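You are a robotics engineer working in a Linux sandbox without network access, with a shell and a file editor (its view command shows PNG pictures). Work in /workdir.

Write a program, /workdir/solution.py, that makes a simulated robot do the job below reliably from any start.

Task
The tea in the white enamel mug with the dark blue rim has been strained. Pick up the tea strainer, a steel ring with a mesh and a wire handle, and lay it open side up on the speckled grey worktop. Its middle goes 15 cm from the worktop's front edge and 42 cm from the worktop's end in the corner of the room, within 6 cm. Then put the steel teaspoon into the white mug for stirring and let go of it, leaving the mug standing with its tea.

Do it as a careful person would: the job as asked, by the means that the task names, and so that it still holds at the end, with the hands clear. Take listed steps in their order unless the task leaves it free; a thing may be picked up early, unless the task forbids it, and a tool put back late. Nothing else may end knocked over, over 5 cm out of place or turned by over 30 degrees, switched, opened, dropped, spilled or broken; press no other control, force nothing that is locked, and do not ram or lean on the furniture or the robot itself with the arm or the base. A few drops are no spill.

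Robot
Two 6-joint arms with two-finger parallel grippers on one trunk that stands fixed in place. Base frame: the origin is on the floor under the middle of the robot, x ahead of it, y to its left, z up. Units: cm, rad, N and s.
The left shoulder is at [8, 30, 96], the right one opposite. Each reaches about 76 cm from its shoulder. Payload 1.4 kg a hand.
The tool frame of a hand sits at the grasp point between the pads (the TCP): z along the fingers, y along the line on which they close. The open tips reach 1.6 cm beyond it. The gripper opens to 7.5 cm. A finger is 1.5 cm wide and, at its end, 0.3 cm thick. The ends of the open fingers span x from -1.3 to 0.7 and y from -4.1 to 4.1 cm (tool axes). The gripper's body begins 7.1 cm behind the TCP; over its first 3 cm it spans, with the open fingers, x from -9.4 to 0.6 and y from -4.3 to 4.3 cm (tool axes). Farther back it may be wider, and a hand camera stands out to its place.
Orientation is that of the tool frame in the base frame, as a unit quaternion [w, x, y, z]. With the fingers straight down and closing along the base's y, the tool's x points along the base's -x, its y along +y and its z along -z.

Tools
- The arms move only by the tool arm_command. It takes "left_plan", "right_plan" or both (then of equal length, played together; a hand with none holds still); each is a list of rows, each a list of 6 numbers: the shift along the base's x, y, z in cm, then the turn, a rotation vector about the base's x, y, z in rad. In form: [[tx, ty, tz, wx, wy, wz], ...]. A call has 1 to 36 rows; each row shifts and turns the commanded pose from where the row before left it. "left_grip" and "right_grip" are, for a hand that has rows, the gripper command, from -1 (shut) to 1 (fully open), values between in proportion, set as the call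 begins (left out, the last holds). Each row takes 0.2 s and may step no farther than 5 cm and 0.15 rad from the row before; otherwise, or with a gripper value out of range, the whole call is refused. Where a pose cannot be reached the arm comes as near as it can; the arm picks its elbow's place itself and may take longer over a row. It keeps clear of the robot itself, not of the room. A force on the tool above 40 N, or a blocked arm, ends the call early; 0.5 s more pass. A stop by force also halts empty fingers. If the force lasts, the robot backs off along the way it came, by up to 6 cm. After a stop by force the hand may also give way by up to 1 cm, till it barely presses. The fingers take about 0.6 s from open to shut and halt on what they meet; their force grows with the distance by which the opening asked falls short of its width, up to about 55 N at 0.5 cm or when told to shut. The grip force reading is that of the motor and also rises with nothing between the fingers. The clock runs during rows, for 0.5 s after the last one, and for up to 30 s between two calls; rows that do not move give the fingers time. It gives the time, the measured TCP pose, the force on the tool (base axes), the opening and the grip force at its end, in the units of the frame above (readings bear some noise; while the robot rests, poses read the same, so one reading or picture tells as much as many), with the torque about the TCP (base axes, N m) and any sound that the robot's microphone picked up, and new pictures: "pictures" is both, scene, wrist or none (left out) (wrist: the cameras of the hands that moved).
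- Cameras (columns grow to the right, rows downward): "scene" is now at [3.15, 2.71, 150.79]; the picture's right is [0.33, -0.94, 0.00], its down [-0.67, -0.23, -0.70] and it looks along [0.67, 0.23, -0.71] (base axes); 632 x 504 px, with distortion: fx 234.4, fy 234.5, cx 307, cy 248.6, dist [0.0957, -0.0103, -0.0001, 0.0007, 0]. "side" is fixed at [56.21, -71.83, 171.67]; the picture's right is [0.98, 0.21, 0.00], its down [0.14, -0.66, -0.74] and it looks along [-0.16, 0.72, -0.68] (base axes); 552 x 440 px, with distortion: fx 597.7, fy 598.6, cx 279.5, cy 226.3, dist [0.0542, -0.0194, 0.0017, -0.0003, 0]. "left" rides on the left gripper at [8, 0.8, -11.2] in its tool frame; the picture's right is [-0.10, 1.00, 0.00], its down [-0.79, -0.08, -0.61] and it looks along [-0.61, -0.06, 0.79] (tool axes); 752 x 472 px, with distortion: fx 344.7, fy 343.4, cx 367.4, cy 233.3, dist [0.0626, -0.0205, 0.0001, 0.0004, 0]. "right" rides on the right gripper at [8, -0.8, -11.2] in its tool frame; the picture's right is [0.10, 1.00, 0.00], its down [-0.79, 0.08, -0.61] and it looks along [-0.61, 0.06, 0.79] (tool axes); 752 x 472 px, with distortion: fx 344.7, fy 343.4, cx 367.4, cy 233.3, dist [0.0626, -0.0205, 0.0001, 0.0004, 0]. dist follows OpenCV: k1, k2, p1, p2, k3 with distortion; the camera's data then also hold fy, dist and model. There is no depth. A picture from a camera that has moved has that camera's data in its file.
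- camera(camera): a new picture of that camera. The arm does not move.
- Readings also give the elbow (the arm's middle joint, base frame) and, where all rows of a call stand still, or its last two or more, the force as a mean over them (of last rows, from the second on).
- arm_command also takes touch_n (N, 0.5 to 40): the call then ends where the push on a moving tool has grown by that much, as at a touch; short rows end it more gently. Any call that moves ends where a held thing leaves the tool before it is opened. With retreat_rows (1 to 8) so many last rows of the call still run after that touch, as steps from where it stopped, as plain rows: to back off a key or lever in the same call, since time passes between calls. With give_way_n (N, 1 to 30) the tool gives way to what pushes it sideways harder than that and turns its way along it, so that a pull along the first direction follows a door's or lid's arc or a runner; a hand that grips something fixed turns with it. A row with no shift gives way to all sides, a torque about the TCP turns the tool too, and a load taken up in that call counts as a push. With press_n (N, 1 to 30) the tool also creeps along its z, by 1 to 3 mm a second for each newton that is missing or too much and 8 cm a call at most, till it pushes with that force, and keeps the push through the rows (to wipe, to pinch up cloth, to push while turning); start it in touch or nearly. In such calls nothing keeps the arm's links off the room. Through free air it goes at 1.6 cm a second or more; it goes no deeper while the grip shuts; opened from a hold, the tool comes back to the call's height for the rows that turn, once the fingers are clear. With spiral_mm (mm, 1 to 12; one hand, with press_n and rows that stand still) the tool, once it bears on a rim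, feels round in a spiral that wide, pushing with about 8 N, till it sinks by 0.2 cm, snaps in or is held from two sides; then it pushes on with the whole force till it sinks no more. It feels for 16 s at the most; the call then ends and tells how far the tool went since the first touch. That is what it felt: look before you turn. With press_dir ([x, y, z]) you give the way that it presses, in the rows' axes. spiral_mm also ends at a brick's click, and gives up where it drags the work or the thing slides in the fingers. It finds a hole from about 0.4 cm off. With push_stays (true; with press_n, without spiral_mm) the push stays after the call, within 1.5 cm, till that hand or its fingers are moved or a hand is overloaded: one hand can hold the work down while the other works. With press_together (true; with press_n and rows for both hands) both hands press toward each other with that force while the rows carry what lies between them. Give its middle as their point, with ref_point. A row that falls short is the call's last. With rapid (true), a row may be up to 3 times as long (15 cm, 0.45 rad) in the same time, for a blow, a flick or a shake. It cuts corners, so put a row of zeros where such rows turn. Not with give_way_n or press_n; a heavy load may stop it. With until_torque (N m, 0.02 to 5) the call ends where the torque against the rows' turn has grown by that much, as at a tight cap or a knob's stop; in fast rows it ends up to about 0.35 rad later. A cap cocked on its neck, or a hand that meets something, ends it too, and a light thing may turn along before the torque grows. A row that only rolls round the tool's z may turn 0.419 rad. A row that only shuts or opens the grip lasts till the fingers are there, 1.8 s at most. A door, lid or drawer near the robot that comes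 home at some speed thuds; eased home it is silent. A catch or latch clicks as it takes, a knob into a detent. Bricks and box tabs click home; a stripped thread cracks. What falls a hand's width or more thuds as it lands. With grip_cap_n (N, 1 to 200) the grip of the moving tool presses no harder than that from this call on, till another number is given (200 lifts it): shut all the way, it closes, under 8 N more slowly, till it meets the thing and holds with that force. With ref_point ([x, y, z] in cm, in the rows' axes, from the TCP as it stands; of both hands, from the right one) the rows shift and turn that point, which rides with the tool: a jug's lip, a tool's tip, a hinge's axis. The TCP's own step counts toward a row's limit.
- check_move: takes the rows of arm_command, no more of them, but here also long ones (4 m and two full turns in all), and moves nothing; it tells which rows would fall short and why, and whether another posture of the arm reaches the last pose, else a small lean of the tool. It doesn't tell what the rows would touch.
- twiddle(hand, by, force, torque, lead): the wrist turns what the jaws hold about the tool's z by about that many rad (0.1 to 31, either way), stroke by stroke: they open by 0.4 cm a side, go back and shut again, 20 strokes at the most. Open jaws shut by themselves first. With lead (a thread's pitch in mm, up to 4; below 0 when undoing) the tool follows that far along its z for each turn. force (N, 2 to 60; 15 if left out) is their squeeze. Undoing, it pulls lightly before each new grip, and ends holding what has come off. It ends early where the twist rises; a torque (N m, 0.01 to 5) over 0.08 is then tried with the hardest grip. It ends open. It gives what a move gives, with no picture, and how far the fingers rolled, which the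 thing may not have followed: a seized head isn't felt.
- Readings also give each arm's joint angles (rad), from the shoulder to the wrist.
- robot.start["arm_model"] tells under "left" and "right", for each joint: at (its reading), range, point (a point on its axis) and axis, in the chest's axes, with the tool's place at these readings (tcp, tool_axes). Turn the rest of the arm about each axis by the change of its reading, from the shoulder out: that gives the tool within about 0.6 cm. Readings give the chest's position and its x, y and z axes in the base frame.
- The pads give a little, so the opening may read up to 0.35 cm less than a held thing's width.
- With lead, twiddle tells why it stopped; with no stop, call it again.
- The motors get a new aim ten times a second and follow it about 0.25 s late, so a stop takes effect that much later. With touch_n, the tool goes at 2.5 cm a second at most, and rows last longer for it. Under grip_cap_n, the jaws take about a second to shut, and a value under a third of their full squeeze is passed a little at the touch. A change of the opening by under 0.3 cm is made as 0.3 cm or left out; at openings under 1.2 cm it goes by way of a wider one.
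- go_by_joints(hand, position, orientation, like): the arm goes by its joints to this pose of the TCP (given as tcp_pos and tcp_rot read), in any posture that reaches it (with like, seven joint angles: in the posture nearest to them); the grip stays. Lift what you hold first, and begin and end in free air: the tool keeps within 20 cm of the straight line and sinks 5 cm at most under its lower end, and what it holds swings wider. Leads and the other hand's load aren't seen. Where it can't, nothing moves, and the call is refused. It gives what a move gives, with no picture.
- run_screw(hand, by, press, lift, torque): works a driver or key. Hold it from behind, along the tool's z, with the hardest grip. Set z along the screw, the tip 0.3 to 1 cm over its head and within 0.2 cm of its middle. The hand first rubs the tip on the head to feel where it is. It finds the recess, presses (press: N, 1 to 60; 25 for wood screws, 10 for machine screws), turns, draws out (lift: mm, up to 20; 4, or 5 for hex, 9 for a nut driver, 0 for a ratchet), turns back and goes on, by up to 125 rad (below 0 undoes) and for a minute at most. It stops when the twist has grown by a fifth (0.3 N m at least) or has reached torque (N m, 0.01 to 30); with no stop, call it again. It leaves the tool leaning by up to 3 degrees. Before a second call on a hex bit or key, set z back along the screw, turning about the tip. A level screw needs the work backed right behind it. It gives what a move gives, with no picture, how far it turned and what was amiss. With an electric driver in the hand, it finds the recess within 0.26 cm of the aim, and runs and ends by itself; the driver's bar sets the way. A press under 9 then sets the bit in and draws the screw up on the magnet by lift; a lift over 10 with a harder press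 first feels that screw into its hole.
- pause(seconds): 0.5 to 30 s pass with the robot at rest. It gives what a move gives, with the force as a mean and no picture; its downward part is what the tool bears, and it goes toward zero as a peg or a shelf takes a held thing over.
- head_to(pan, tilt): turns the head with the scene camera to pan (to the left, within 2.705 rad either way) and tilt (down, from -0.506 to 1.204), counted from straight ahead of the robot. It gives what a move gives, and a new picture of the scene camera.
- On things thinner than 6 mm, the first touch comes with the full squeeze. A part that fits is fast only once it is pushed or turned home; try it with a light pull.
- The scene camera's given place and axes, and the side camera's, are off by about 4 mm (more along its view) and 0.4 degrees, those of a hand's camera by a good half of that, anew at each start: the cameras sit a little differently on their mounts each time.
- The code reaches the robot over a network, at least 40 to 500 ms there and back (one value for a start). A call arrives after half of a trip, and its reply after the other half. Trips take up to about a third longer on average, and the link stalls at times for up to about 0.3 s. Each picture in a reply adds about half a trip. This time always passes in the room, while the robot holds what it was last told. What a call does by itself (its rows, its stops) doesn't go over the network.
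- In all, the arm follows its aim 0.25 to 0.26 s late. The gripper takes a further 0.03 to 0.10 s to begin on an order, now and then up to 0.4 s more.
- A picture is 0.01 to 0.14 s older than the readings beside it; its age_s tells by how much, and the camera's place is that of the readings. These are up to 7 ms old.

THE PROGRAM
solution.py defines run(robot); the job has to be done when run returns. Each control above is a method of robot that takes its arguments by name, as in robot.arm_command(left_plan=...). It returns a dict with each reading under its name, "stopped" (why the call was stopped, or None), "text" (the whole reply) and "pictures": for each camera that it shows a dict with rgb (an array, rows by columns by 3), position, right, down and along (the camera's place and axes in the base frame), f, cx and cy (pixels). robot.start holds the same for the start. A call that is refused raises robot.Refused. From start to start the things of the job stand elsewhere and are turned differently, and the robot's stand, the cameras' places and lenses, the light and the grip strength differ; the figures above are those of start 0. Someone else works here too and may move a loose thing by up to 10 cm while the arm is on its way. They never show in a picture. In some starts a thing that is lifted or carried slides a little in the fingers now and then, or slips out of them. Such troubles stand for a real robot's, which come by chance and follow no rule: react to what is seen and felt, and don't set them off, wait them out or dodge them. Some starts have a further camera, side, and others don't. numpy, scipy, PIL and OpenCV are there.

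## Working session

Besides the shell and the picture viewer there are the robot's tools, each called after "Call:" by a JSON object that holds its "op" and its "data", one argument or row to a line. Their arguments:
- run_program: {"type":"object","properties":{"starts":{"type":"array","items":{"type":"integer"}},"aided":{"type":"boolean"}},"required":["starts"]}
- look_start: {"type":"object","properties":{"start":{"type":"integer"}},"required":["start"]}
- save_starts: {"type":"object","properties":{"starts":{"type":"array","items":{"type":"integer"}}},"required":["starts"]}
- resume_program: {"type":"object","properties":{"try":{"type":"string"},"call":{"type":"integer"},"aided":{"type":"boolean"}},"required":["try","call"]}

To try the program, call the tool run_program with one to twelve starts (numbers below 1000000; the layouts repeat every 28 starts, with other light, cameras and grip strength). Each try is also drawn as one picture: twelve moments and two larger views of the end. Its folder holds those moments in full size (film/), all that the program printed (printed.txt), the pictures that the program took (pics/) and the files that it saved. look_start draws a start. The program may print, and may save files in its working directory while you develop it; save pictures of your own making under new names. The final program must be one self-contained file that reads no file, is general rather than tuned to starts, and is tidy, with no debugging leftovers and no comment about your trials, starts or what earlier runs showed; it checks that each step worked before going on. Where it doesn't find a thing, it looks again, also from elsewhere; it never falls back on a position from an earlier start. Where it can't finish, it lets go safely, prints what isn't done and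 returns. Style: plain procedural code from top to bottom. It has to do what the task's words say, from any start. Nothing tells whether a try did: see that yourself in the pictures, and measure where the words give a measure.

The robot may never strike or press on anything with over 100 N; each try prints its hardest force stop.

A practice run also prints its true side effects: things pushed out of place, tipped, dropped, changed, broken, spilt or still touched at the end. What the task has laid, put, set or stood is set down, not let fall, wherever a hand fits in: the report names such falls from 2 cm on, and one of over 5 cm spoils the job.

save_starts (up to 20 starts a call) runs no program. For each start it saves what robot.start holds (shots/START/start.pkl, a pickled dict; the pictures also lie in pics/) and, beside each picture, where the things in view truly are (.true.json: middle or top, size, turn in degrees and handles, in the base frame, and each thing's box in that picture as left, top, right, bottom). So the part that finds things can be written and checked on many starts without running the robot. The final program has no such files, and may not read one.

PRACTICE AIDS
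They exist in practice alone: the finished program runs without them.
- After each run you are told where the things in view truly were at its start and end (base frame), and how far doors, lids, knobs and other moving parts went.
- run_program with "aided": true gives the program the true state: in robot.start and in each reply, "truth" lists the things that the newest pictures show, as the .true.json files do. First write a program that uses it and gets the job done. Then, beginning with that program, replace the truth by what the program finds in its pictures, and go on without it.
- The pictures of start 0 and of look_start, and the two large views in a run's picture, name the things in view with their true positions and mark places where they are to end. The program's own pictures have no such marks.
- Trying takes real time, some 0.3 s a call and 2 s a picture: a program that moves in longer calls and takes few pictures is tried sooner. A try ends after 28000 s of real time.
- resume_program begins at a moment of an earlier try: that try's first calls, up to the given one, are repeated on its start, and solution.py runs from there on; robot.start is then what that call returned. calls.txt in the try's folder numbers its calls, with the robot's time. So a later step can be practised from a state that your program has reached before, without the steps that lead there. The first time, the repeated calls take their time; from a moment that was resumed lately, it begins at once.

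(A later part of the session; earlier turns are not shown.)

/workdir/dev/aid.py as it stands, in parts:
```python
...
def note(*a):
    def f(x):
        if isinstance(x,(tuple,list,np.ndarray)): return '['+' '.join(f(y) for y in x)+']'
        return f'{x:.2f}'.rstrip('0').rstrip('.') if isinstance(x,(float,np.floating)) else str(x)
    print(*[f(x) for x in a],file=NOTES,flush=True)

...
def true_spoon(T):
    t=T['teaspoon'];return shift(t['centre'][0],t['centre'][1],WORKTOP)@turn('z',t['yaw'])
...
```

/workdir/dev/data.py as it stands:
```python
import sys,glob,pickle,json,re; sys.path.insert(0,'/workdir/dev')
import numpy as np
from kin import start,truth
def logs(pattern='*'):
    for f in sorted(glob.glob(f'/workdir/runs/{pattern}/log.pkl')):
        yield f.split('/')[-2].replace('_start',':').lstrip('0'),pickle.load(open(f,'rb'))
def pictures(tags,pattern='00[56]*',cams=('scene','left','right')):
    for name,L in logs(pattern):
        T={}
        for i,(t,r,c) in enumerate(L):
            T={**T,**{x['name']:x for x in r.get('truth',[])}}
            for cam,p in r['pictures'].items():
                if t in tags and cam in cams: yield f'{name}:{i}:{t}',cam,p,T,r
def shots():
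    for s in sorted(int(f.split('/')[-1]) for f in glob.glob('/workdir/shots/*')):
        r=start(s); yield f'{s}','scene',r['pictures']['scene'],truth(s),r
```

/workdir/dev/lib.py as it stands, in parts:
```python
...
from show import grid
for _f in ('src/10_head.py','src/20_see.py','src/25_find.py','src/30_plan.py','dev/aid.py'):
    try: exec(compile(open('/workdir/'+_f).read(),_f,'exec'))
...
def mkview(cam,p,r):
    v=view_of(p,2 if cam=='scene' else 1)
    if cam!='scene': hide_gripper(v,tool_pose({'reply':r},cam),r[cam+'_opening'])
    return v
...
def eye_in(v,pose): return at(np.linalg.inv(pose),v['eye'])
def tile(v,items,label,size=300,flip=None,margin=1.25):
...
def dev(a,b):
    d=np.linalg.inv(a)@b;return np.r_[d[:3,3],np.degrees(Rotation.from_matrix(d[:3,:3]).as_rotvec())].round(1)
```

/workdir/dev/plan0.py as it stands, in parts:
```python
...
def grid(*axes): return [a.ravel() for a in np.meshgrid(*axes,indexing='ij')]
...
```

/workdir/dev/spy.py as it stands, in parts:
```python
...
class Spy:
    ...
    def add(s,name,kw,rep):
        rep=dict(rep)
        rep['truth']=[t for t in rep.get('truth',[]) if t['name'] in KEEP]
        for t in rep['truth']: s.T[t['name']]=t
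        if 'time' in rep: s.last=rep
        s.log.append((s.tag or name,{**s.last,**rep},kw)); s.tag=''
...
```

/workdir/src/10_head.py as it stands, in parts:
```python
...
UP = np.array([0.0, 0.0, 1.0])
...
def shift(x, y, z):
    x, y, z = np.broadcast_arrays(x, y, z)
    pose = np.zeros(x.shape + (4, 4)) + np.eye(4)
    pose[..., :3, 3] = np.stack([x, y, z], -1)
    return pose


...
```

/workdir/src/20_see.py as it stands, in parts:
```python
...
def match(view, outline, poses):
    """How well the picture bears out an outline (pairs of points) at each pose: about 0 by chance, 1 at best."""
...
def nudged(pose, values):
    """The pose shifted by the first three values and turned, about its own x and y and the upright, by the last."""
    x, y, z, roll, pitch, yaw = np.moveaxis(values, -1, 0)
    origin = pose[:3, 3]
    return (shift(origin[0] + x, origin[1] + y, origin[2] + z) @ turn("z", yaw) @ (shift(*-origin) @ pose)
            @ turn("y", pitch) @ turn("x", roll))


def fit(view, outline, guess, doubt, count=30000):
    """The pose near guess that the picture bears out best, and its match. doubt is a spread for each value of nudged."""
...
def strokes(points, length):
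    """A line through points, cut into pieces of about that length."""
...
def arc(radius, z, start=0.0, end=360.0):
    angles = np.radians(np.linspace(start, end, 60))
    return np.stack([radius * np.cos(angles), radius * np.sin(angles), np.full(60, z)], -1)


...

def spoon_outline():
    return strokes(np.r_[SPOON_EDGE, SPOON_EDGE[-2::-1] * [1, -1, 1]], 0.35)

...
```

View /workdir/v/a.png

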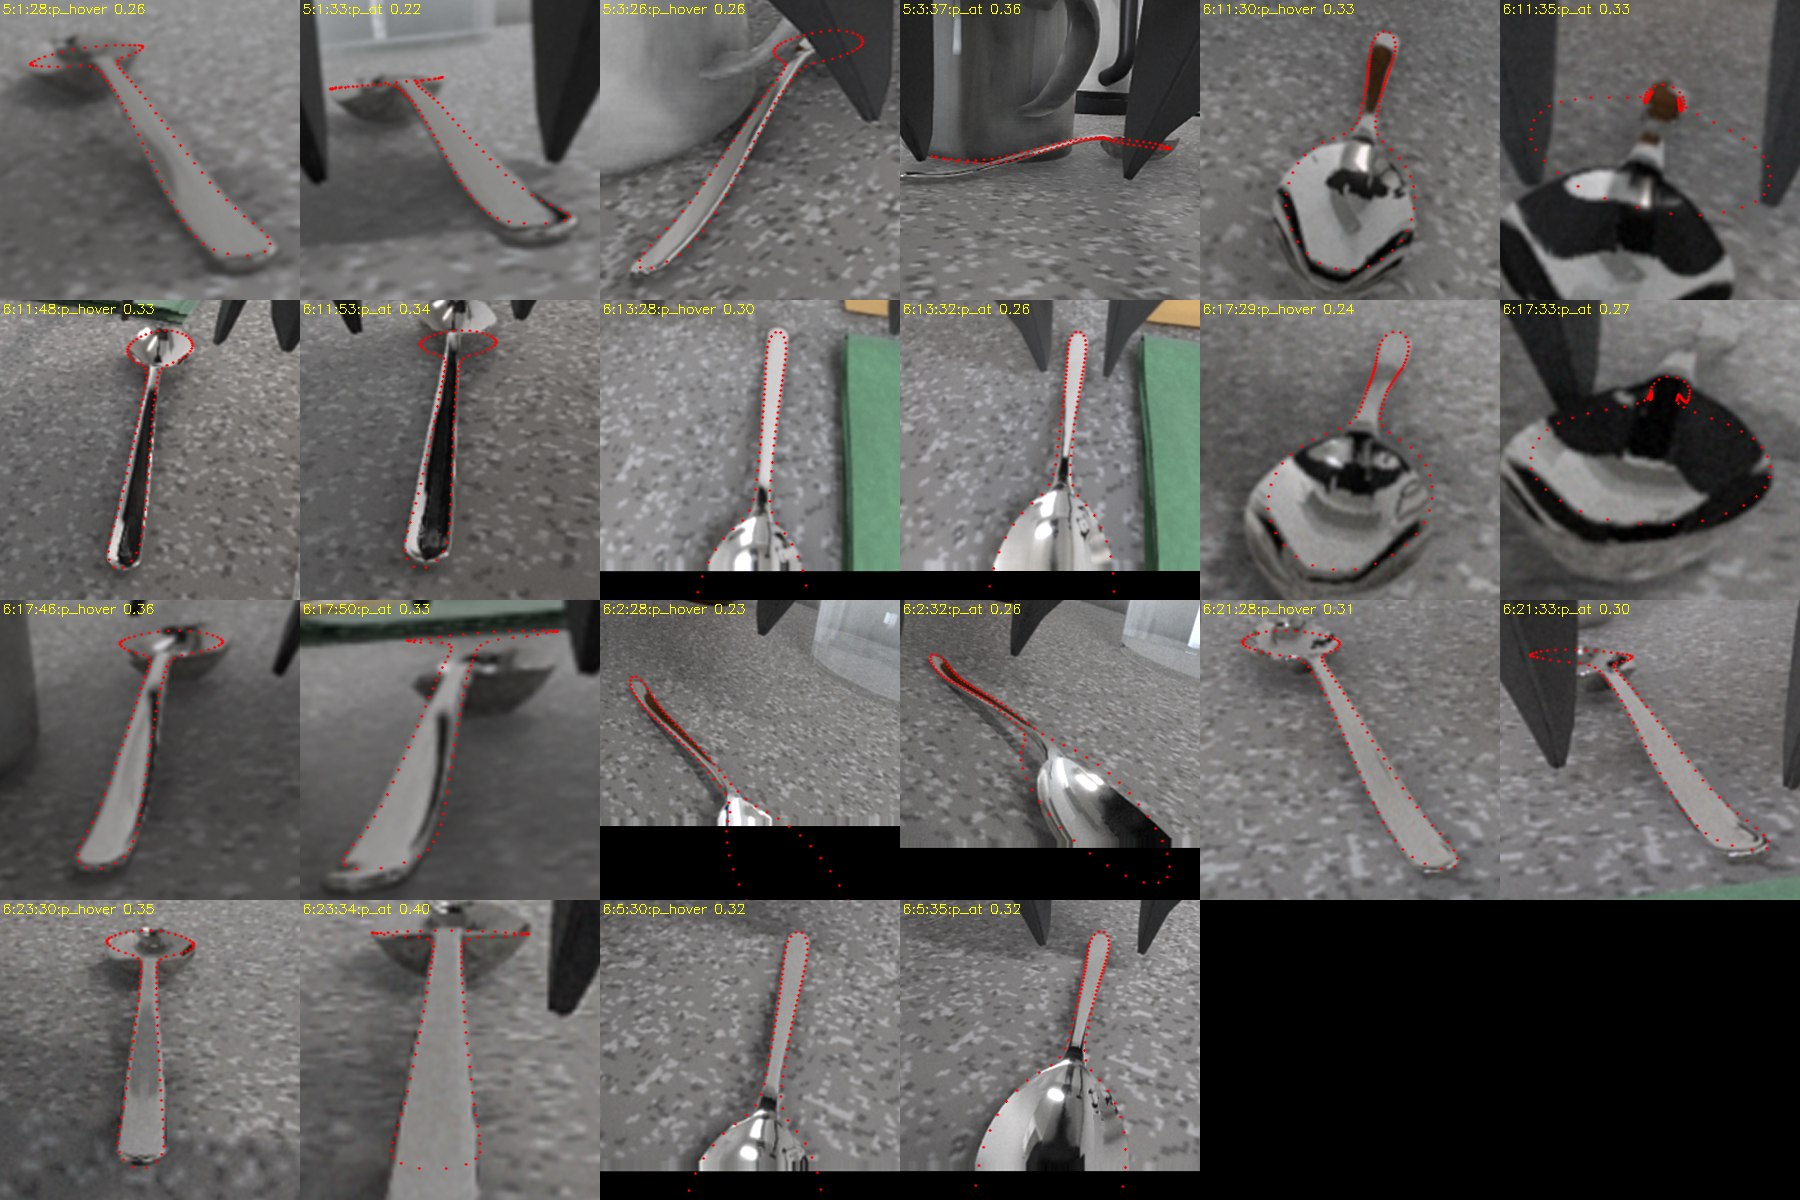

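```bash
cd /workdir; python3 - <<'E'
s=open('src/20_see.py').read()
i=s.index('def spoon_outline')
s=s[:i]+'''def spoon_outline(eye):
    """The spoon's silhouette from eye, drawn from its cross-sections."""
    x = np.linspace(-7, 7, 85)
    width, height, hollow = (np.interp(x, SPOON_SHAPE[0], row)[:, None] for row in SPOON_SHAPE[1:])
    side, up, _ = arc(1.0, 0.0)[::2].T
    sections = np.stack([x[:, None] + 0 * side, width * side, height + TH[0] * up - hollow * np.minimum(up, 0) ** 2], -1)
    ahead = np.array([0, 0, 0.7]) - eye
    axes = Rotation.align_vectors([UP], [ahead / np.linalg.norm(ahead)])[0].as_matrix()
    local, scale = (sections - eye) @ axes.T, 50 * np.linalg.norm(ahead)
    flat = local[..., :2] / local[..., 2:] * scale + 600
    mask = np.zeros((1200, 1200), np.uint8)
    for pair in zip(flat, flat[1:]):
        cv2.fillConvexPoly(mask, cv2.convexHull(np.rint(np.concatenate(pair)).astype(np.int32)), 1)
    border = max(cv2.findContours(mask, cv2.RETR_EXTERNAL, cv2.CHAIN_APPROX_NONE)[0], key=len)[:, 0]
    pieces = strokes(border, len(border) / 70)
    nearest = np.linalg.norm(pieces.mean(1)[:, None] - flat.reshape(-1, 2), axis=-1).argmin(1)
    rays = np.concatenate([(pieces - 600) / scale, np.ones((len(pieces), 2, 1))], -1)
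    return eye + rays * local[..., 2].ravel()[nearest, None, None] @ axes

M = [4.1, 7.8, 0.2, 4.1, 3.9, 0.15]
R = [0.9, -5.1, 0.6, -13.0, 0.8, 0.0, -13.5, 0.55, -13.7, 3.12, 0.0, 0.13, 0.08]
TH=[0.08]
SPOON_SHAPE = np.array([[-7, -6.8, -6.3, -5.5, -4, -2, 0, 1.5, 2.4, 2.8, 3.3, 4, 4.8, 5.6, 6.3, 6.8, 7],
                       [0.15, .38, .47, .45, .38, .29, .22, .2, .27, .6, 1.05, 1.37, 1.45, 1.33, 1.0, .55, 0.1],
                       [.3, .25, .17, .12, .25, .65, 1.08, 1.28, 1.3, 1.27, 1.22, 1.17, 1.1, 1.03, .97, .92, .9],
                       [0, 0, 0, 0, 0, 0, 0, 0, 0, .3, .6, .9, 1.0, .9, .6, .25, 0]])
'''
open('src/20_see.py','w').write(s)
E
cat > dev/t4.py <<'E'
from lib import *
seen=set();V=[]
D=[1,1,.8,2,3,4]
for n,cam,p,T,r in pictures(['p_hover','p_at','p_high','p_put']):
    key=(n.split(':')[0],n.split(':')[1],n.split(':')[3],cam)
    if key in seen or T['teaspoon']['centre'][2]<80 or n in('6:11:35:p_at','6:17:33:p_at'): continue
    seen.add(key);v=mkview(cam,p,r);S=true_spoon(T)
    P,s=fit(v,spoon_outline(eye_in(v,S)),S,D);v['edges']=v['edges'].astype(np.float16);V.append([n,v,S,P])
def total(): return np.mean([match(v,spoon_outline(eye_in(v,P)),nudged(P,J)).mean() for n,v,S,P in V])
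J=np.random.default_rng(0).normal(size=(12,6))*[.015,.015,.015,0,0,0]
for it in range(4):
    best=total();note(it,len(V),best)
    for row in (1,2,3):
        for j in range(SPOON_SHAPE.shape[1]):
            if row==3 and j<9: continue
            for d in (.04,-.04):
                old=SPOON_SHAPE.copy();SPOON_SHAPE[row]+=d*(.5 if j<8 and row==1 else 1.5 if row==3 else 1)*np.maximum(0,1-np.abs(np.arange(17)-j)*.6)*((np.arange(17)>8)|(row<3));t=total()
                if t>best+.0003: best=t;break
                SPOON_SHAPE[:]=old
    for e in V: e[3]=fit(e[1],spoon_outline(eye_in(e[1],e[3])),e[2],D)[0]
for row in SPOON_SHAPE: note(row)
ims=[]
for n,v,S,P in V:
    o=spoon_outline(eye_in(v,P));s=match(v,o,P[None])[0];note(n,s,dev(S,P));ims.append(tile(v,[(o,P,(0,0,255))],f'{n} {s:.2f}',225))
grid(ims,8,'v/a.png',1)
E
time python3 dev/t4.py
```

```text
0 36 0.28
1 36 0.29
2 36 0.3
3 36 0.3
[-7 -6.8 -6.3 -5.5 -4 -2 0 1.5 2.4 2.8 3.3 4 4.8 5.6 6.3 6.8 7]
[0.18 0.39 0.44 0.43 0.4 0.32 0.22 0.19 0.25 0.56 1.02 1.33 1.42 1.24 0.88 0.54 0.12]
[0.27 0.17 0.14 0.12 0.25 0.65 1.08 1.28 1.3 1.27 1.22 1.17 1.1 1.03 0.97 0.92 0.9]
[0 0 0 0 0 0 0 0 0 0.25 0.46 0.77 0.92 0.88 0.6 0.25 0]
5:1:26:p_high 0.24 [0.1 -1 0.6 -0.1 -1.1 -0.5]
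5:1:28:p_hover 0.27 [-1.9 -0.1 1.3 0.1 1.5 -2.3]
5:1:33:p_at 0.24 [-1 -0.4 0.9 -2.9 0.2 -2.2]
5:3:24:p_high 0.34 [0.8 0.3 0.9 0.2 -0.5 -1.3]
5:3:26:p_hover 0.29 [1.3 0.7 0.2 -1.2 1.4 1.9]
5:3:37:p_at 0.27 [0.5 1.2 0.7 -1.1 -0 1.3]
6:11:28:p_high 0.29 [-2 -0.2 -1.1 0.9 -4 0.4]
6:11:30:p_hover 0.32 [-1.8 -0.1 -0.8 0.6 -1.3 0.3]
6:11:43:p_put 0.32 [-2 -0.1 -0.7 -0 0.8 -1]
6:11:46:p_high 0.35 [1.2 0 -0 -2.5 0.9 -2]
6:11:48:p_hover 0.37 [1.5 -0 -0.3 -1.1 0.9 -1.5]
6:11:53:p_at 0.44 [1.5 0.2 -0.3 3 -0.2 -0.3]
6:13:26:p_high 0.25 [-0.2 -0.2 0.5 -0.8 -0 2.1]
6:13:28:p_hover 0.24 [-0.2 -0.2 0.6 0.4 -0.2 2.6]
6:13:32:p_at 0.19 [-0.2 -0.2 0.4 -3.2 0.5 2.1]
6:17:27:p_high 0.3 [-1.5 -0.5 -0.1 0.9 -3.5 -0.6]
6:17:29:p_hover 0.29 [-1.7 -0.2 -0 2.2 -1.5 -1.3]
6:17:41:p_put 0.25 [-1.9 0.8 -0.3 -1.9 -5.4 -2.9]
6:17:44:p_high 0.37 [1 0.4 -1.5 -0.5 0.7 -0.9]
6:17:46:p_hover 0.38 [1.8 0.9 -2 -0.8 2.8 -0.2]
6:17:50:p_at 0.31 [1.5 0.6 -0.8 -3 -2.7 -3.6]
6:2:26:p_high 0.18 [1.1 0.3 -0.9 0.9 -5.9 0.1]
6:2:28:p_hover 0.18 [0.8 0.7 -1 -0.5 -3.2 2.2]
6:2:32:p_at 0.17 [0.4 0.8 -1 -2 -3.6 -0.1]
6:21:26:p_high 0.35 [0.5 -1.1 1.1 -0.5 0.7 -0.1]
6:21:28:p_hover 0.38 [0.8 -0.3 0.3 -3.7 -0.8 0.2]
6:21:33:p_at 0.34 [0.3 -0.2 1.1 1.6 -0.9 1.2]
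6:23:28:p_high 0.35 [0.1 -0.4 -1 -0.2 1.7 1.5]
6:23:30:p_hover 0.39 [-0.1 -0.5 -0.7 -0.9 1.8 0.8]
6:23:34:p_at 0.4 [-0.2 -0.4 -0.8 -1.9 4.6 0.8]
6:3:27:p_high 0.34 [0.7 0.3 1 -1.6 -3.5 -1.8]
6:3:29:p_hover 0.42 [0.6 0.3 0.9 -3.1 -0.5 -1.9]
6:3:33:p_at 0.42 [0.6 0.4 0.8 0.7 -1.5 -1.7]
6:5:28:p_high 0.21 [0 -0.3 -0.4 -1.5 -3.6 -0.8]
6:5:30:p_hover 0.25 [-0.9 -0.3 -1.2 -2.7 0.1 -1.3]
6:5:35:p_at 0.22 [-0.2 -0.1 -0.7 0.9 -4.2 -0.6]
real	1m45.562s
user	2m5.357s
sys	0m2.630s
```

View /workdir/v/a.png

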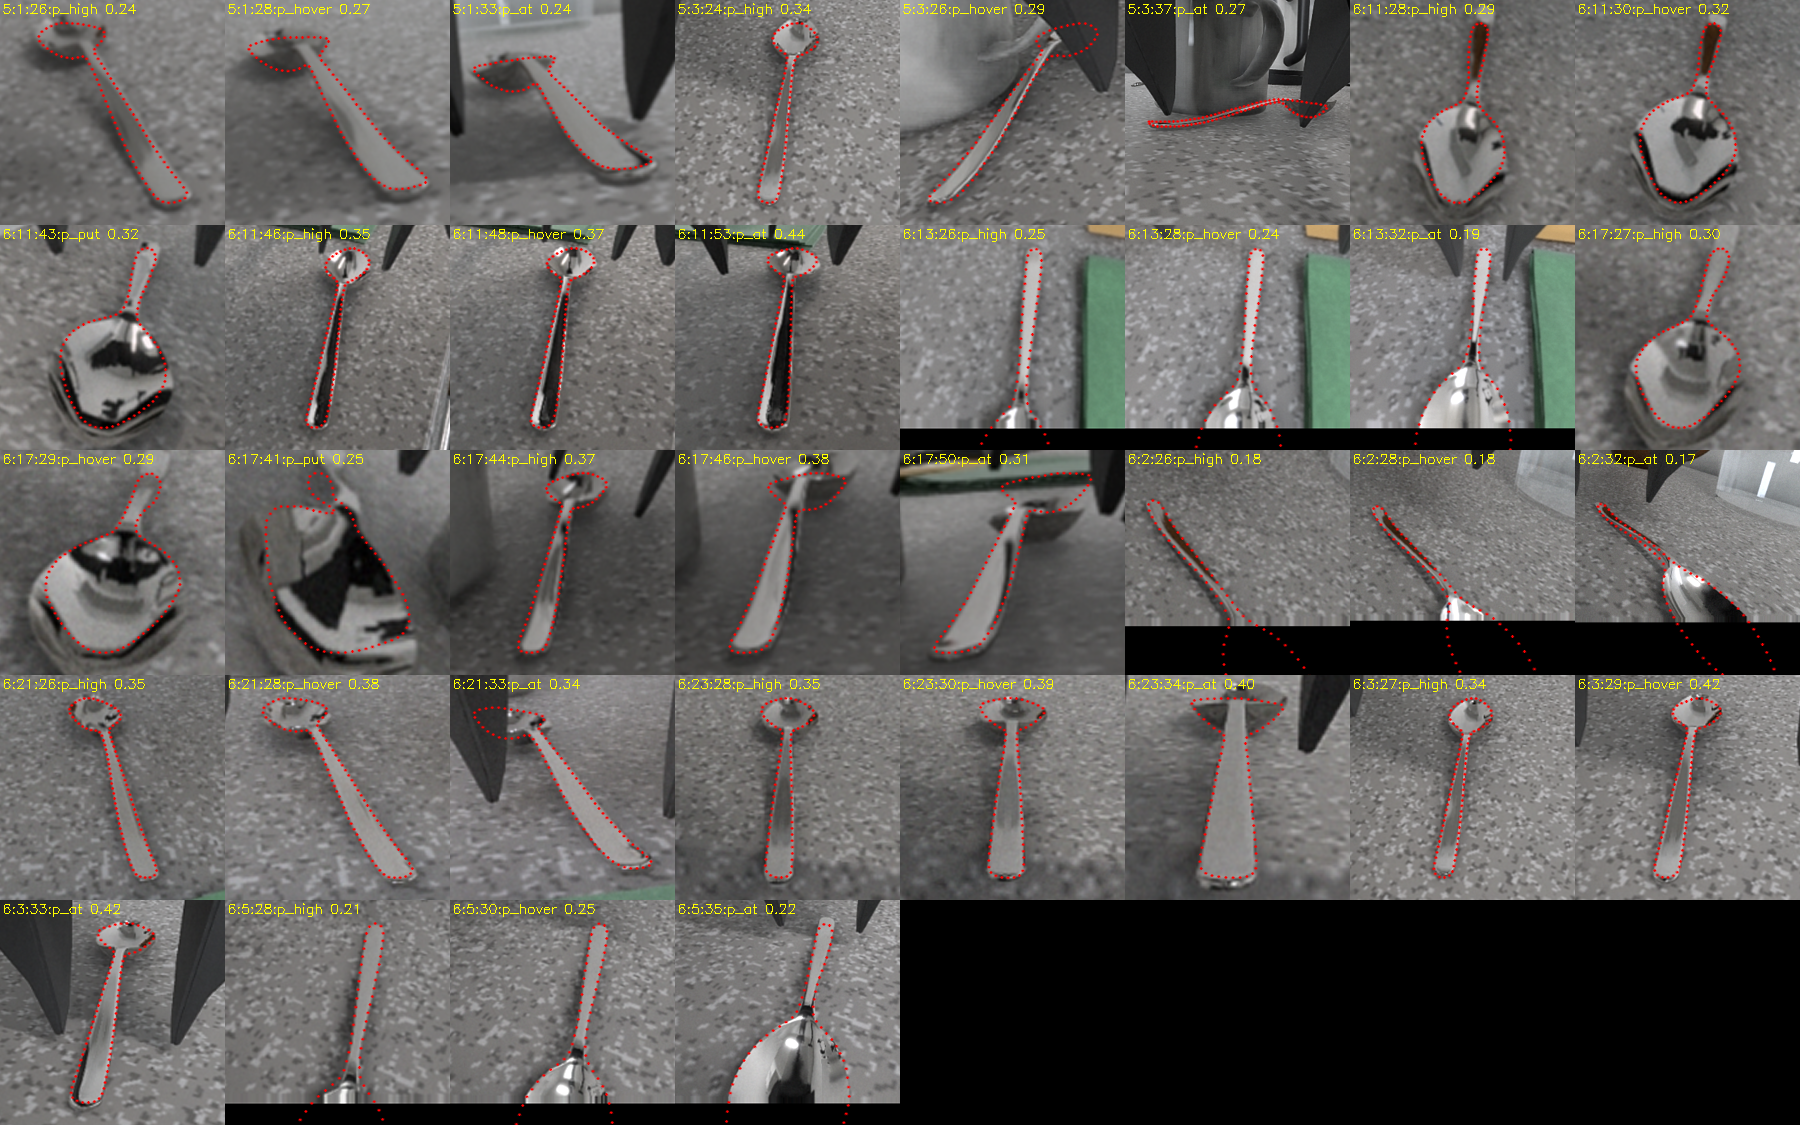

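```bash
cd /workdir; python3 - <<'E'
s=open('src/20_see.py').read()
i=s.index('def spoon_outline')
s=s[:i]+'''def silhouette(sections, eye, count):
    """The outline, in count pieces, that a body given as a row of cross-sections shows to eye."""
    ahead = sections.mean((0, 1)) - eye
    axes = Rotation.align_vectors([UP], [ahead / np.linalg.norm(ahead)])[0].as_matrix()
    local, scale = (sections - eye) @ axes.T, 50 * np.linalg.norm(ahead)
    flat = local[..., :2] / np.maximum(local[..., 2:], 1) * scale + 600
    mask = np.zeros((1200, 1200), np.uint8)
    for pair in zip(flat, flat[1:]):
        cv2.fillConvexPoly(mask, cv2.convexHull(np.rint(np.concatenate(pair)).astype(np.int32)), 1)
    border = max(cv2.findContours(mask, cv2.RETR_EXTERNAL, cv2.CHAIN_APPROX_NONE)[0], key=len)
    pieces = strokes(border[:, 0], cv2.arcLength(border, False) / count)
    nearest = np.linalg.norm(pieces.mean(1)[:, None] - flat.reshape(-1, 2), axis=-1).argmin(1)
    rays = np.concatenate([(pieces - 600) / scale, np.ones((len(pieces), 2, 1))], -1)
    return eye + rays * local[..., 2].ravel()[nearest, None, None] @ axes


def spoon_outline(eye):
    """The spoon's silhouette and the border of its upper face."""
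    x = np.linspace(-7, 7, 85)[:, None]
    width, height, hollow = (np.interp(x, SPOON_SHAPE[0], row) for row in SPOON_SHAPE[1:])
    side, up, _ = arc(1.0, 0.0)[::2].T
    body = np.broadcast_arrays(x, width * side, height + TH[0] * up - hollow * np.minimum(up, 0) ** 2)
    face = np.broadcast_arrays(x * (1 - TH[3] / 7), (width * (1 - TH[4]) - TH[1]) * side, height + TH[2])
    return np.concatenate([silhouette(np.stack(part, -1), eye, 45) for part in (body, face)])

M = [4.1, 7.8, 0.2, 4.1, 3.9, 0.15]
R = [0.9, -5.1, 0.6, -13.0, 0.8, 0.0, -13.5, 0.55, -13.7, 3.12, 0.0, 0.13, 0.08]
TH=[0.1,0.04,0.09,0.12,0.08]
SPOON_SHAPE = np.array([[-7, -6.8, -6.3, -5.5, -4, -2, 0, 1.5, 2.4, 2.8, 3.3, 4, 4.8, 5.6, 6.3, 6.8, 7],
                       [0.18, .41, .47, .46, .42, .33, .24, .2, .26, .58, 1.04, 1.36, 1.45, 1.3, .95, .55, 0.12],
                       [.27, .19, .14, .12, .25, .65, 1.08, 1.28, 1.3, 1.27, 1.22, 1.17, 1.1, 1.03, .97, .92, .9],
                       [0, 0, 0, 0, 0, 0, 0, 0, 0, .25, .5, .8, .98, .9, .6, .25, 0]])
'''
open('src/20_see.py','w').write(s)
s=open('dev/t4.py').read()
s=s.replace("    for row in (1,2,3):","""    for j in range(5):
        for d in (.015,-.015):
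            TH[j]+=d;t=total()
            if t>best+.0003: best=t;break
            TH[j]-=d
    for row in (1,2,3):""").replace("for row in SPOON_SHAPE: note(row)","for row in SPOON_SHAPE: note(row)\nnote(TH)").replace("range(4)","range(6)")
s=s.replace("note(n,s,dev(S,P));","note(n,s,dev(S,P)[:3]);")
open('dev/t4.py','w').write(s)
E
time python3 dev/t4.py | paste - - 
```

```text
0 36 0.26	1 36 0.28
2 36 0.29	3 36 0.29
4 36 0.3	5 36 0.3
[-7 -6.8 -6.3 -5.5 -4 -2 0 1.5 2.4 2.8 3.3 4 4.8 5.6 6.3 6.8 7]	[0.18 0.41 0.45 0.42 0.4 0.32 0.22 0.18 0.22 0.56 1.04 1.36 1.4 1.13 0.78 0.5 0.12]
[0.23 0.17 0.14 0.12 0.25 0.65 1.08 1.28 1.3 1.27 1.22 1.19 1.14 1.05 0.97 0.92 0.9]	[0 0 0 0 0 0 0 0 0 0.23 0.44 0.78 0.98 0.9 0.6 0.25 0]
[0.03 -0.02 0 0.06 0.07]	5:1:26:p_high 0.22 [-0.4 -0.8 0.8]
5:1:28:p_hover 0.28 [-2.1 -0.1 1.3]	5:1:33:p_at 0.23 [-1.3 -0.3 0.9]
5:3:24:p_high 0.34 [0.8 0.3 0.9]	5:3:26:p_hover 0.3 [1.5 0.8 0.1]
5:3:37:p_at 0.33 [2.3 1.9 0.8]	6:11:28:p_high 0.28 [-1.8 -0.2 -0.9]
6:11:30:p_hover 0.34 [-1.8 -0.2 -0.7]	6:11:43:p_put 0.32 [-1.8 -0.1 -0.6]
6:11:46:p_high 0.37 [1.1 0.1 -0.2]	6:11:48:p_hover 0.38 [1.9 -0 -0.6]
6:11:53:p_at 0.41 [1.2 0.2 -0.1]	6:13:26:p_high 0.25 [0 -0.2 1.1]
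6:13:28:p_hover 0.24 [-0.1 -0.2 0.7]	6:13:32:p_at 0.19 [-0.6 -0.2 -0.1]
6:17:27:p_high 0.32 [-1.5 -0.4 0.2]	6:17:29:p_hover 0.25 [-0.7 -0.2 0.3]
6:17:41:p_put 0.22 [-1.5 0.6 0.2]	6:17:44:p_high 0.4 [1.7 0.5 -1.8]
6:17:46:p_hover 0.39 [0.9 0.7 -1.5]	6:17:50:p_at 0.34 [1.1 0.6 -0.8]
6:2:26:p_high 0.19 [0.9 0.3 -0.9]	6:2:28:p_hover 0.19 [1.2 0.4 -0.6]
6:2:32:p_at 0.18 [0.1 0.9 -1]	6:21:26:p_high 0.36 [-0.5 -0.9 1.6]
6:21:28:p_hover 0.37 [0.3 -0.3 0.4]	6:21:33:p_at 0.36 [-0.4 -0.2 1.1]
6:23:28:p_high 0.36 [0.1 -0.4 -1.1]	6:23:30:p_hover 0.4 [-0.4 -0.5 -0.5]
6:23:34:p_at 0.44 [-0.7 -0.4 -0.7]	6:3:27:p_high 0.36 [1.2 0.4 0.7]
6:3:29:p_hover 0.41 [0.2 0.3 1.1]	6:3:33:p_at 0.44 [0.6 0.3 0.7]
6:5:28:p_high 0.23 [-0.5 -0.2 -0.7]	6:5:30:p_hover 0.23 [-0.3 -0.2 -0.7]
6:5:35:p_at 0.22 [-0.4 -0.1 -0.6]	
real	3m9.695s
user	3m40.358s
sys	0m6.232s
```

```bash
cd /workdir; python3 - <<'E'
s=open('src/20_see.py').read()
i=s.index('def spoon_outline')
s=s[:i]+'''def spoon_outline(eye):
    x = np.linspace(-7, 7, 85)[:, None]
    width, height, hollow = (np.interp(x, SPOON_SHAPE[0], row) for row in SPOON_SHAPE[1:])
    side, up, _ = arc(1.0, 0.0)[::2].T
    sections = np.broadcast_arrays(x, width * side, height + 0.04 * up - hollow * np.minimum(up, 0) ** 2)
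    return silhouette(np.stack(sections, -1), eye, 70)

M = [4.1, 7.8, 0.2, 4.1, 3.9, 0.15]
R = [0.9, -5.1, 0.6, -13.0, 0.8, 0.0, -13.5, 0.55, -13.7, 3.12, 0.0, 0.13, 0.08]
SPOON_SHAPE = np.array([
    [-7.0, -6.8, -6.3, -5.5, -4.0, -2.0, 0.00, 1.50, 2.40, 2.80, 3.30, 4.00, 4.80, 5.60, 6.30, 6.80, 7.00],
    [0.17, 0.39, 0.43, 0.42, 0.39, 0.31, 0.22, 0.18, 0.22, 0.54, 1.00, 1.31, 1.36, 1.13, 0.78, 0.46, 0.12],
    [0.23, 0.17, 0.14, 0.12, 0.25, 0.65, 1.08, 1.28, 1.30, 1.27, 1.22, 1.18, 1.12, 1.04, 0.97, 0.92, 0.90],
    [0.00, 0.00, 0.00, 0.00, 0.00, 0.00, 0.00, 0.00, 0.00, 0.23, 0.45, 0.78, 0.98, 0.90, 0.60, 0.25, 0.00]])
'''
open('src/20_see.py','w').write(s)
E
cat > dev/t5.py <<'E'
from lib import *
which=sys.argv[1]
fn,true,PAR,tags,D={'mug':(mug_outline,true_mug,M,['s_high','s_hover','p_done'],[1,1,.8,3,3,0]),'str':(strainer_outline,true_strainer,R,['s_high','s_at','s_laid'],[1,1,1,3,3,4])}[which]
seen=set();V=[]
for n,cam,p,T,r in pictures(tags):
    key=(n.split(':')[1],n.split(':')[3],cam)
    if key in seen or T['enamel mug']['centre'][2]<80: continue
    seen.add(key);v=mkview(cam,p,r);S=true(T)
    P,s=fit(v,fn(eye_in(v,S)),S,D);v['edges']=v['edges'].astype(np.float16);V.append([n,v,S,P])
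def total(): return np.mean([match(v,fn(eye_in(v,P)),nudged(P,J)).mean() for n,v,S,P in V])
J=np.random.default_rng(0).normal(size=(12,6))*[.015,.015,.015,0,0,0]
for it in range(5):
    best=total();note(it,len(V),best)
    for j in list(range(len(PAR)))*2:
        for d in (.02,-.02,.06,-.06,.15,-.15):
            PAR[j]+=d;t=total()
            if t>best+.0005: best=t;break
            PAR[j]-=d
    for e in V: e[3]=fit(e[1],fn(eye_in(e[1],e[3])),e[2],D)[0]
note(PAR)
ims=[]
for n,v,S,P in V:
    o=fn(eye_in(v,P));s=match(v,o,P[None])[0];K=shift(-11.8*(which=='str'),0,8*(which=='mug'));note(n,s,dev(S@K,P@K));ims.append(tile(v,[(o,P,(0,0,255))],f'{n} {s:.2f}',225))
grid(ims,8,f'v/{which}.png',1)
E
(python3 dev/t5.py mug | paste - - > v/m.txt & python3 dev/t5.py str | paste - - ; wait; cat v/m.txt); python3 -c "
import cv2,numpy as np
cv2.imwrite('v/a.png',np.vstack([cv2.imread('v/str.png'),cv2.imread('v/mug.png')]))"
```

```text
0 26 0.32	1 26 0.32
2 26 0.34	3 26 0.35
4 26 0.37	[0.96 -5.1 0.58 -13 0.8 0 -13.5 0.55 -13.55 3.2 -0.02 0.01 -0.01]
5:1:11:s_at 0.3 [-0.8 0.1 0.4 1.5 -0.9 -2.3]	5:1:20:s_laid 0.3 [-0.2 0.5 0.8 -0.4 -3.8 -2.5]
5:3:9:s_at 0.35 [-0.1 -0.2 0.7 0.9 -3 -1]	5:3:18:s_laid 0.44 [-0.3 -0.4 1.6 -3.1 -0.9 -1.1]
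6:11:6:s_high 0.46 [0.1 -0.3 -0.5 0.3 -0.9 -1.7]	6:11:13:s_at 0.36 [0.8 -0.3 -0.6 0.1 -0.8 -2.1]
6:11:22:s_laid 0.49 [0.1 0 0.4 -2.9 2.1 -0.7]	6:13:6:s_high 0.49 [0.6 -0.2 0.6 1.5 -3.7 0.9]
6:13:11:s_at 0.41 [0.4 -0.5 0.5 1.6 -3.8 0.4]	6:13:20:s_laid 0.35 [-0.1 -0.4 1.1 -1.5 -0.9 0.9]
6:17:6:s_high 0.34 [-0.5 0.5 -0.4 -3.8 -1.9 -0.6]	6:17:12:s_at 0.64 [1 0.1 0.7 -4.1 4.2 4.7]
6:17:21:s_laid 0.45 [-0.6 0.9 -0.7 -1.5 4.1 0.2]	6:2:6:s_high 0.43 [-0.1 -0.2 -0 -0.6 -2.2 -1.8]
6:2:11:s_at 0.38 [0.6 -0 -0.3 -1.6 -2.3 -0.2]	6:2:20:s_laid 0.28 [0.1 -0.2 -0.1 -2.8 0.2 -0]
6:21:6:s_high 0.5 [-0.5 -0.2 0.4 -0.3 -2.9 1.3]	6:21:11:s_at 0.43 [2.4 -0.7 2.4 4 7.6 5.8]
6:21:20:s_laid 0.42 [-0.8 0.3 -0.3 0.9 3.9 0.3]	6:23:6:s_high 0.37 [0.2 -0 0.3 1.4 -4.5 -2.4]
6:23:13:s_at 0.31 [0.5 -0.5 0.5 0.4 -4.1 -2]	6:23:22:s_laid 0.36 [-0.2 -0.3 1.2 -4.1 -2 -0]
6:3:6:s_high 0.47 [0.2 0.2 0.5 3.1 -3 -1.4]	6:5:6:s_high 0.39 [0.2 -0.2 -0.4 -2.2 -1.6 1.2]
6:5:13:s_at 0.46 [1.2 -0.6 2.2 4.8 7.6 3.1]	6:5:22:s_laid 0.32 [-0.3 0.6 0.5 4.7 1.3 -0.2]
0 23 0.31	1 23 0.34
2 23 0.35	3 23 0.35
4 23 0.35	[4.12 7.8 0.14 4.04 3.96 0.15]
5:1:6:s_hover 0.37 [0.3 0.9 -0 -0.3 -3.2 -0]	5:1:45:p_done 0.36 [-0.9 -1.2 1.9 -1.4 -3.1 -0]
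5:3:6:s_hover 0.41 [-0 0.3 0.8 -2.5 -2.6 -0.1]	6:11:6:s_high 0.42 [-0.3 0.2 -0.4 0.7 -1.9 0]
6:11:8:s_hover 0.39 [-0.3 -0.3 -0.4 0.5 -2.1 0]	6:13:6:s_high 0.42 [-0 0.1 1.1 -2.8 -1.7 -0]
6:13:8:s_hover 0.38 [-0.1 0 1 -3.3 -1 -0]	6:13:44:p_done 0.09 [-1.5 0.7 0.5 -0.9 0.2 0]
6:17:6:s_high 0.38 [0.7 -0.7 -0.5 2.7 2.7 -0.1]	6:17:8:s_hover 0.31 [0.9 -0.4 -0.7 -0.3 1.7 0]
6:17:104:p_done 0.48 [-0.2 0.5 -0.7 -0 2.5 0]	6:2:6:s_high 0.42 [-0.3 0.4 0.1 -0.3 -1 -0]
6:2:8:s_hover 0.41 [-0.2 0.4 0.1 -0.5 -1 -0]	6:21:6:s_high 0.36 [0 0.5 0.3 -2.3 3.5 0.1]
6:21:8:s_hover 0.34 [-0 0.4 -0.1 -2 3.3 0.1]	6:21:45:p_done 0.16 [-1 1.3 1.9 -5.3 -5.1 -0.2]
6:23:6:s_high 0.45 [-0.2 1.1 0.9 -1.8 -3.3 -0.1]	6:23:8:s_hover 0.43 [-0.3 0.8 0.9 -2.4 -3 -0.1]
6:3:6:s_high 0.42 [0.2 0.5 0.9 -2 -2.9 -0.1]	6:3:61:p_done 0.38 [-0.3 0.4 1.1 1.6 -2.2 0]
6:5:6:s_high 0.41 [0 0.5 -0.2 0 -0.3 0]	6:5:8:s_hover 0.37 [-0 0.4 -0.1 0.1 -1.1 0]
6:5:47:p_done 0.1 [0.2 0 -0.7 0.1 1.1 -0]	
```

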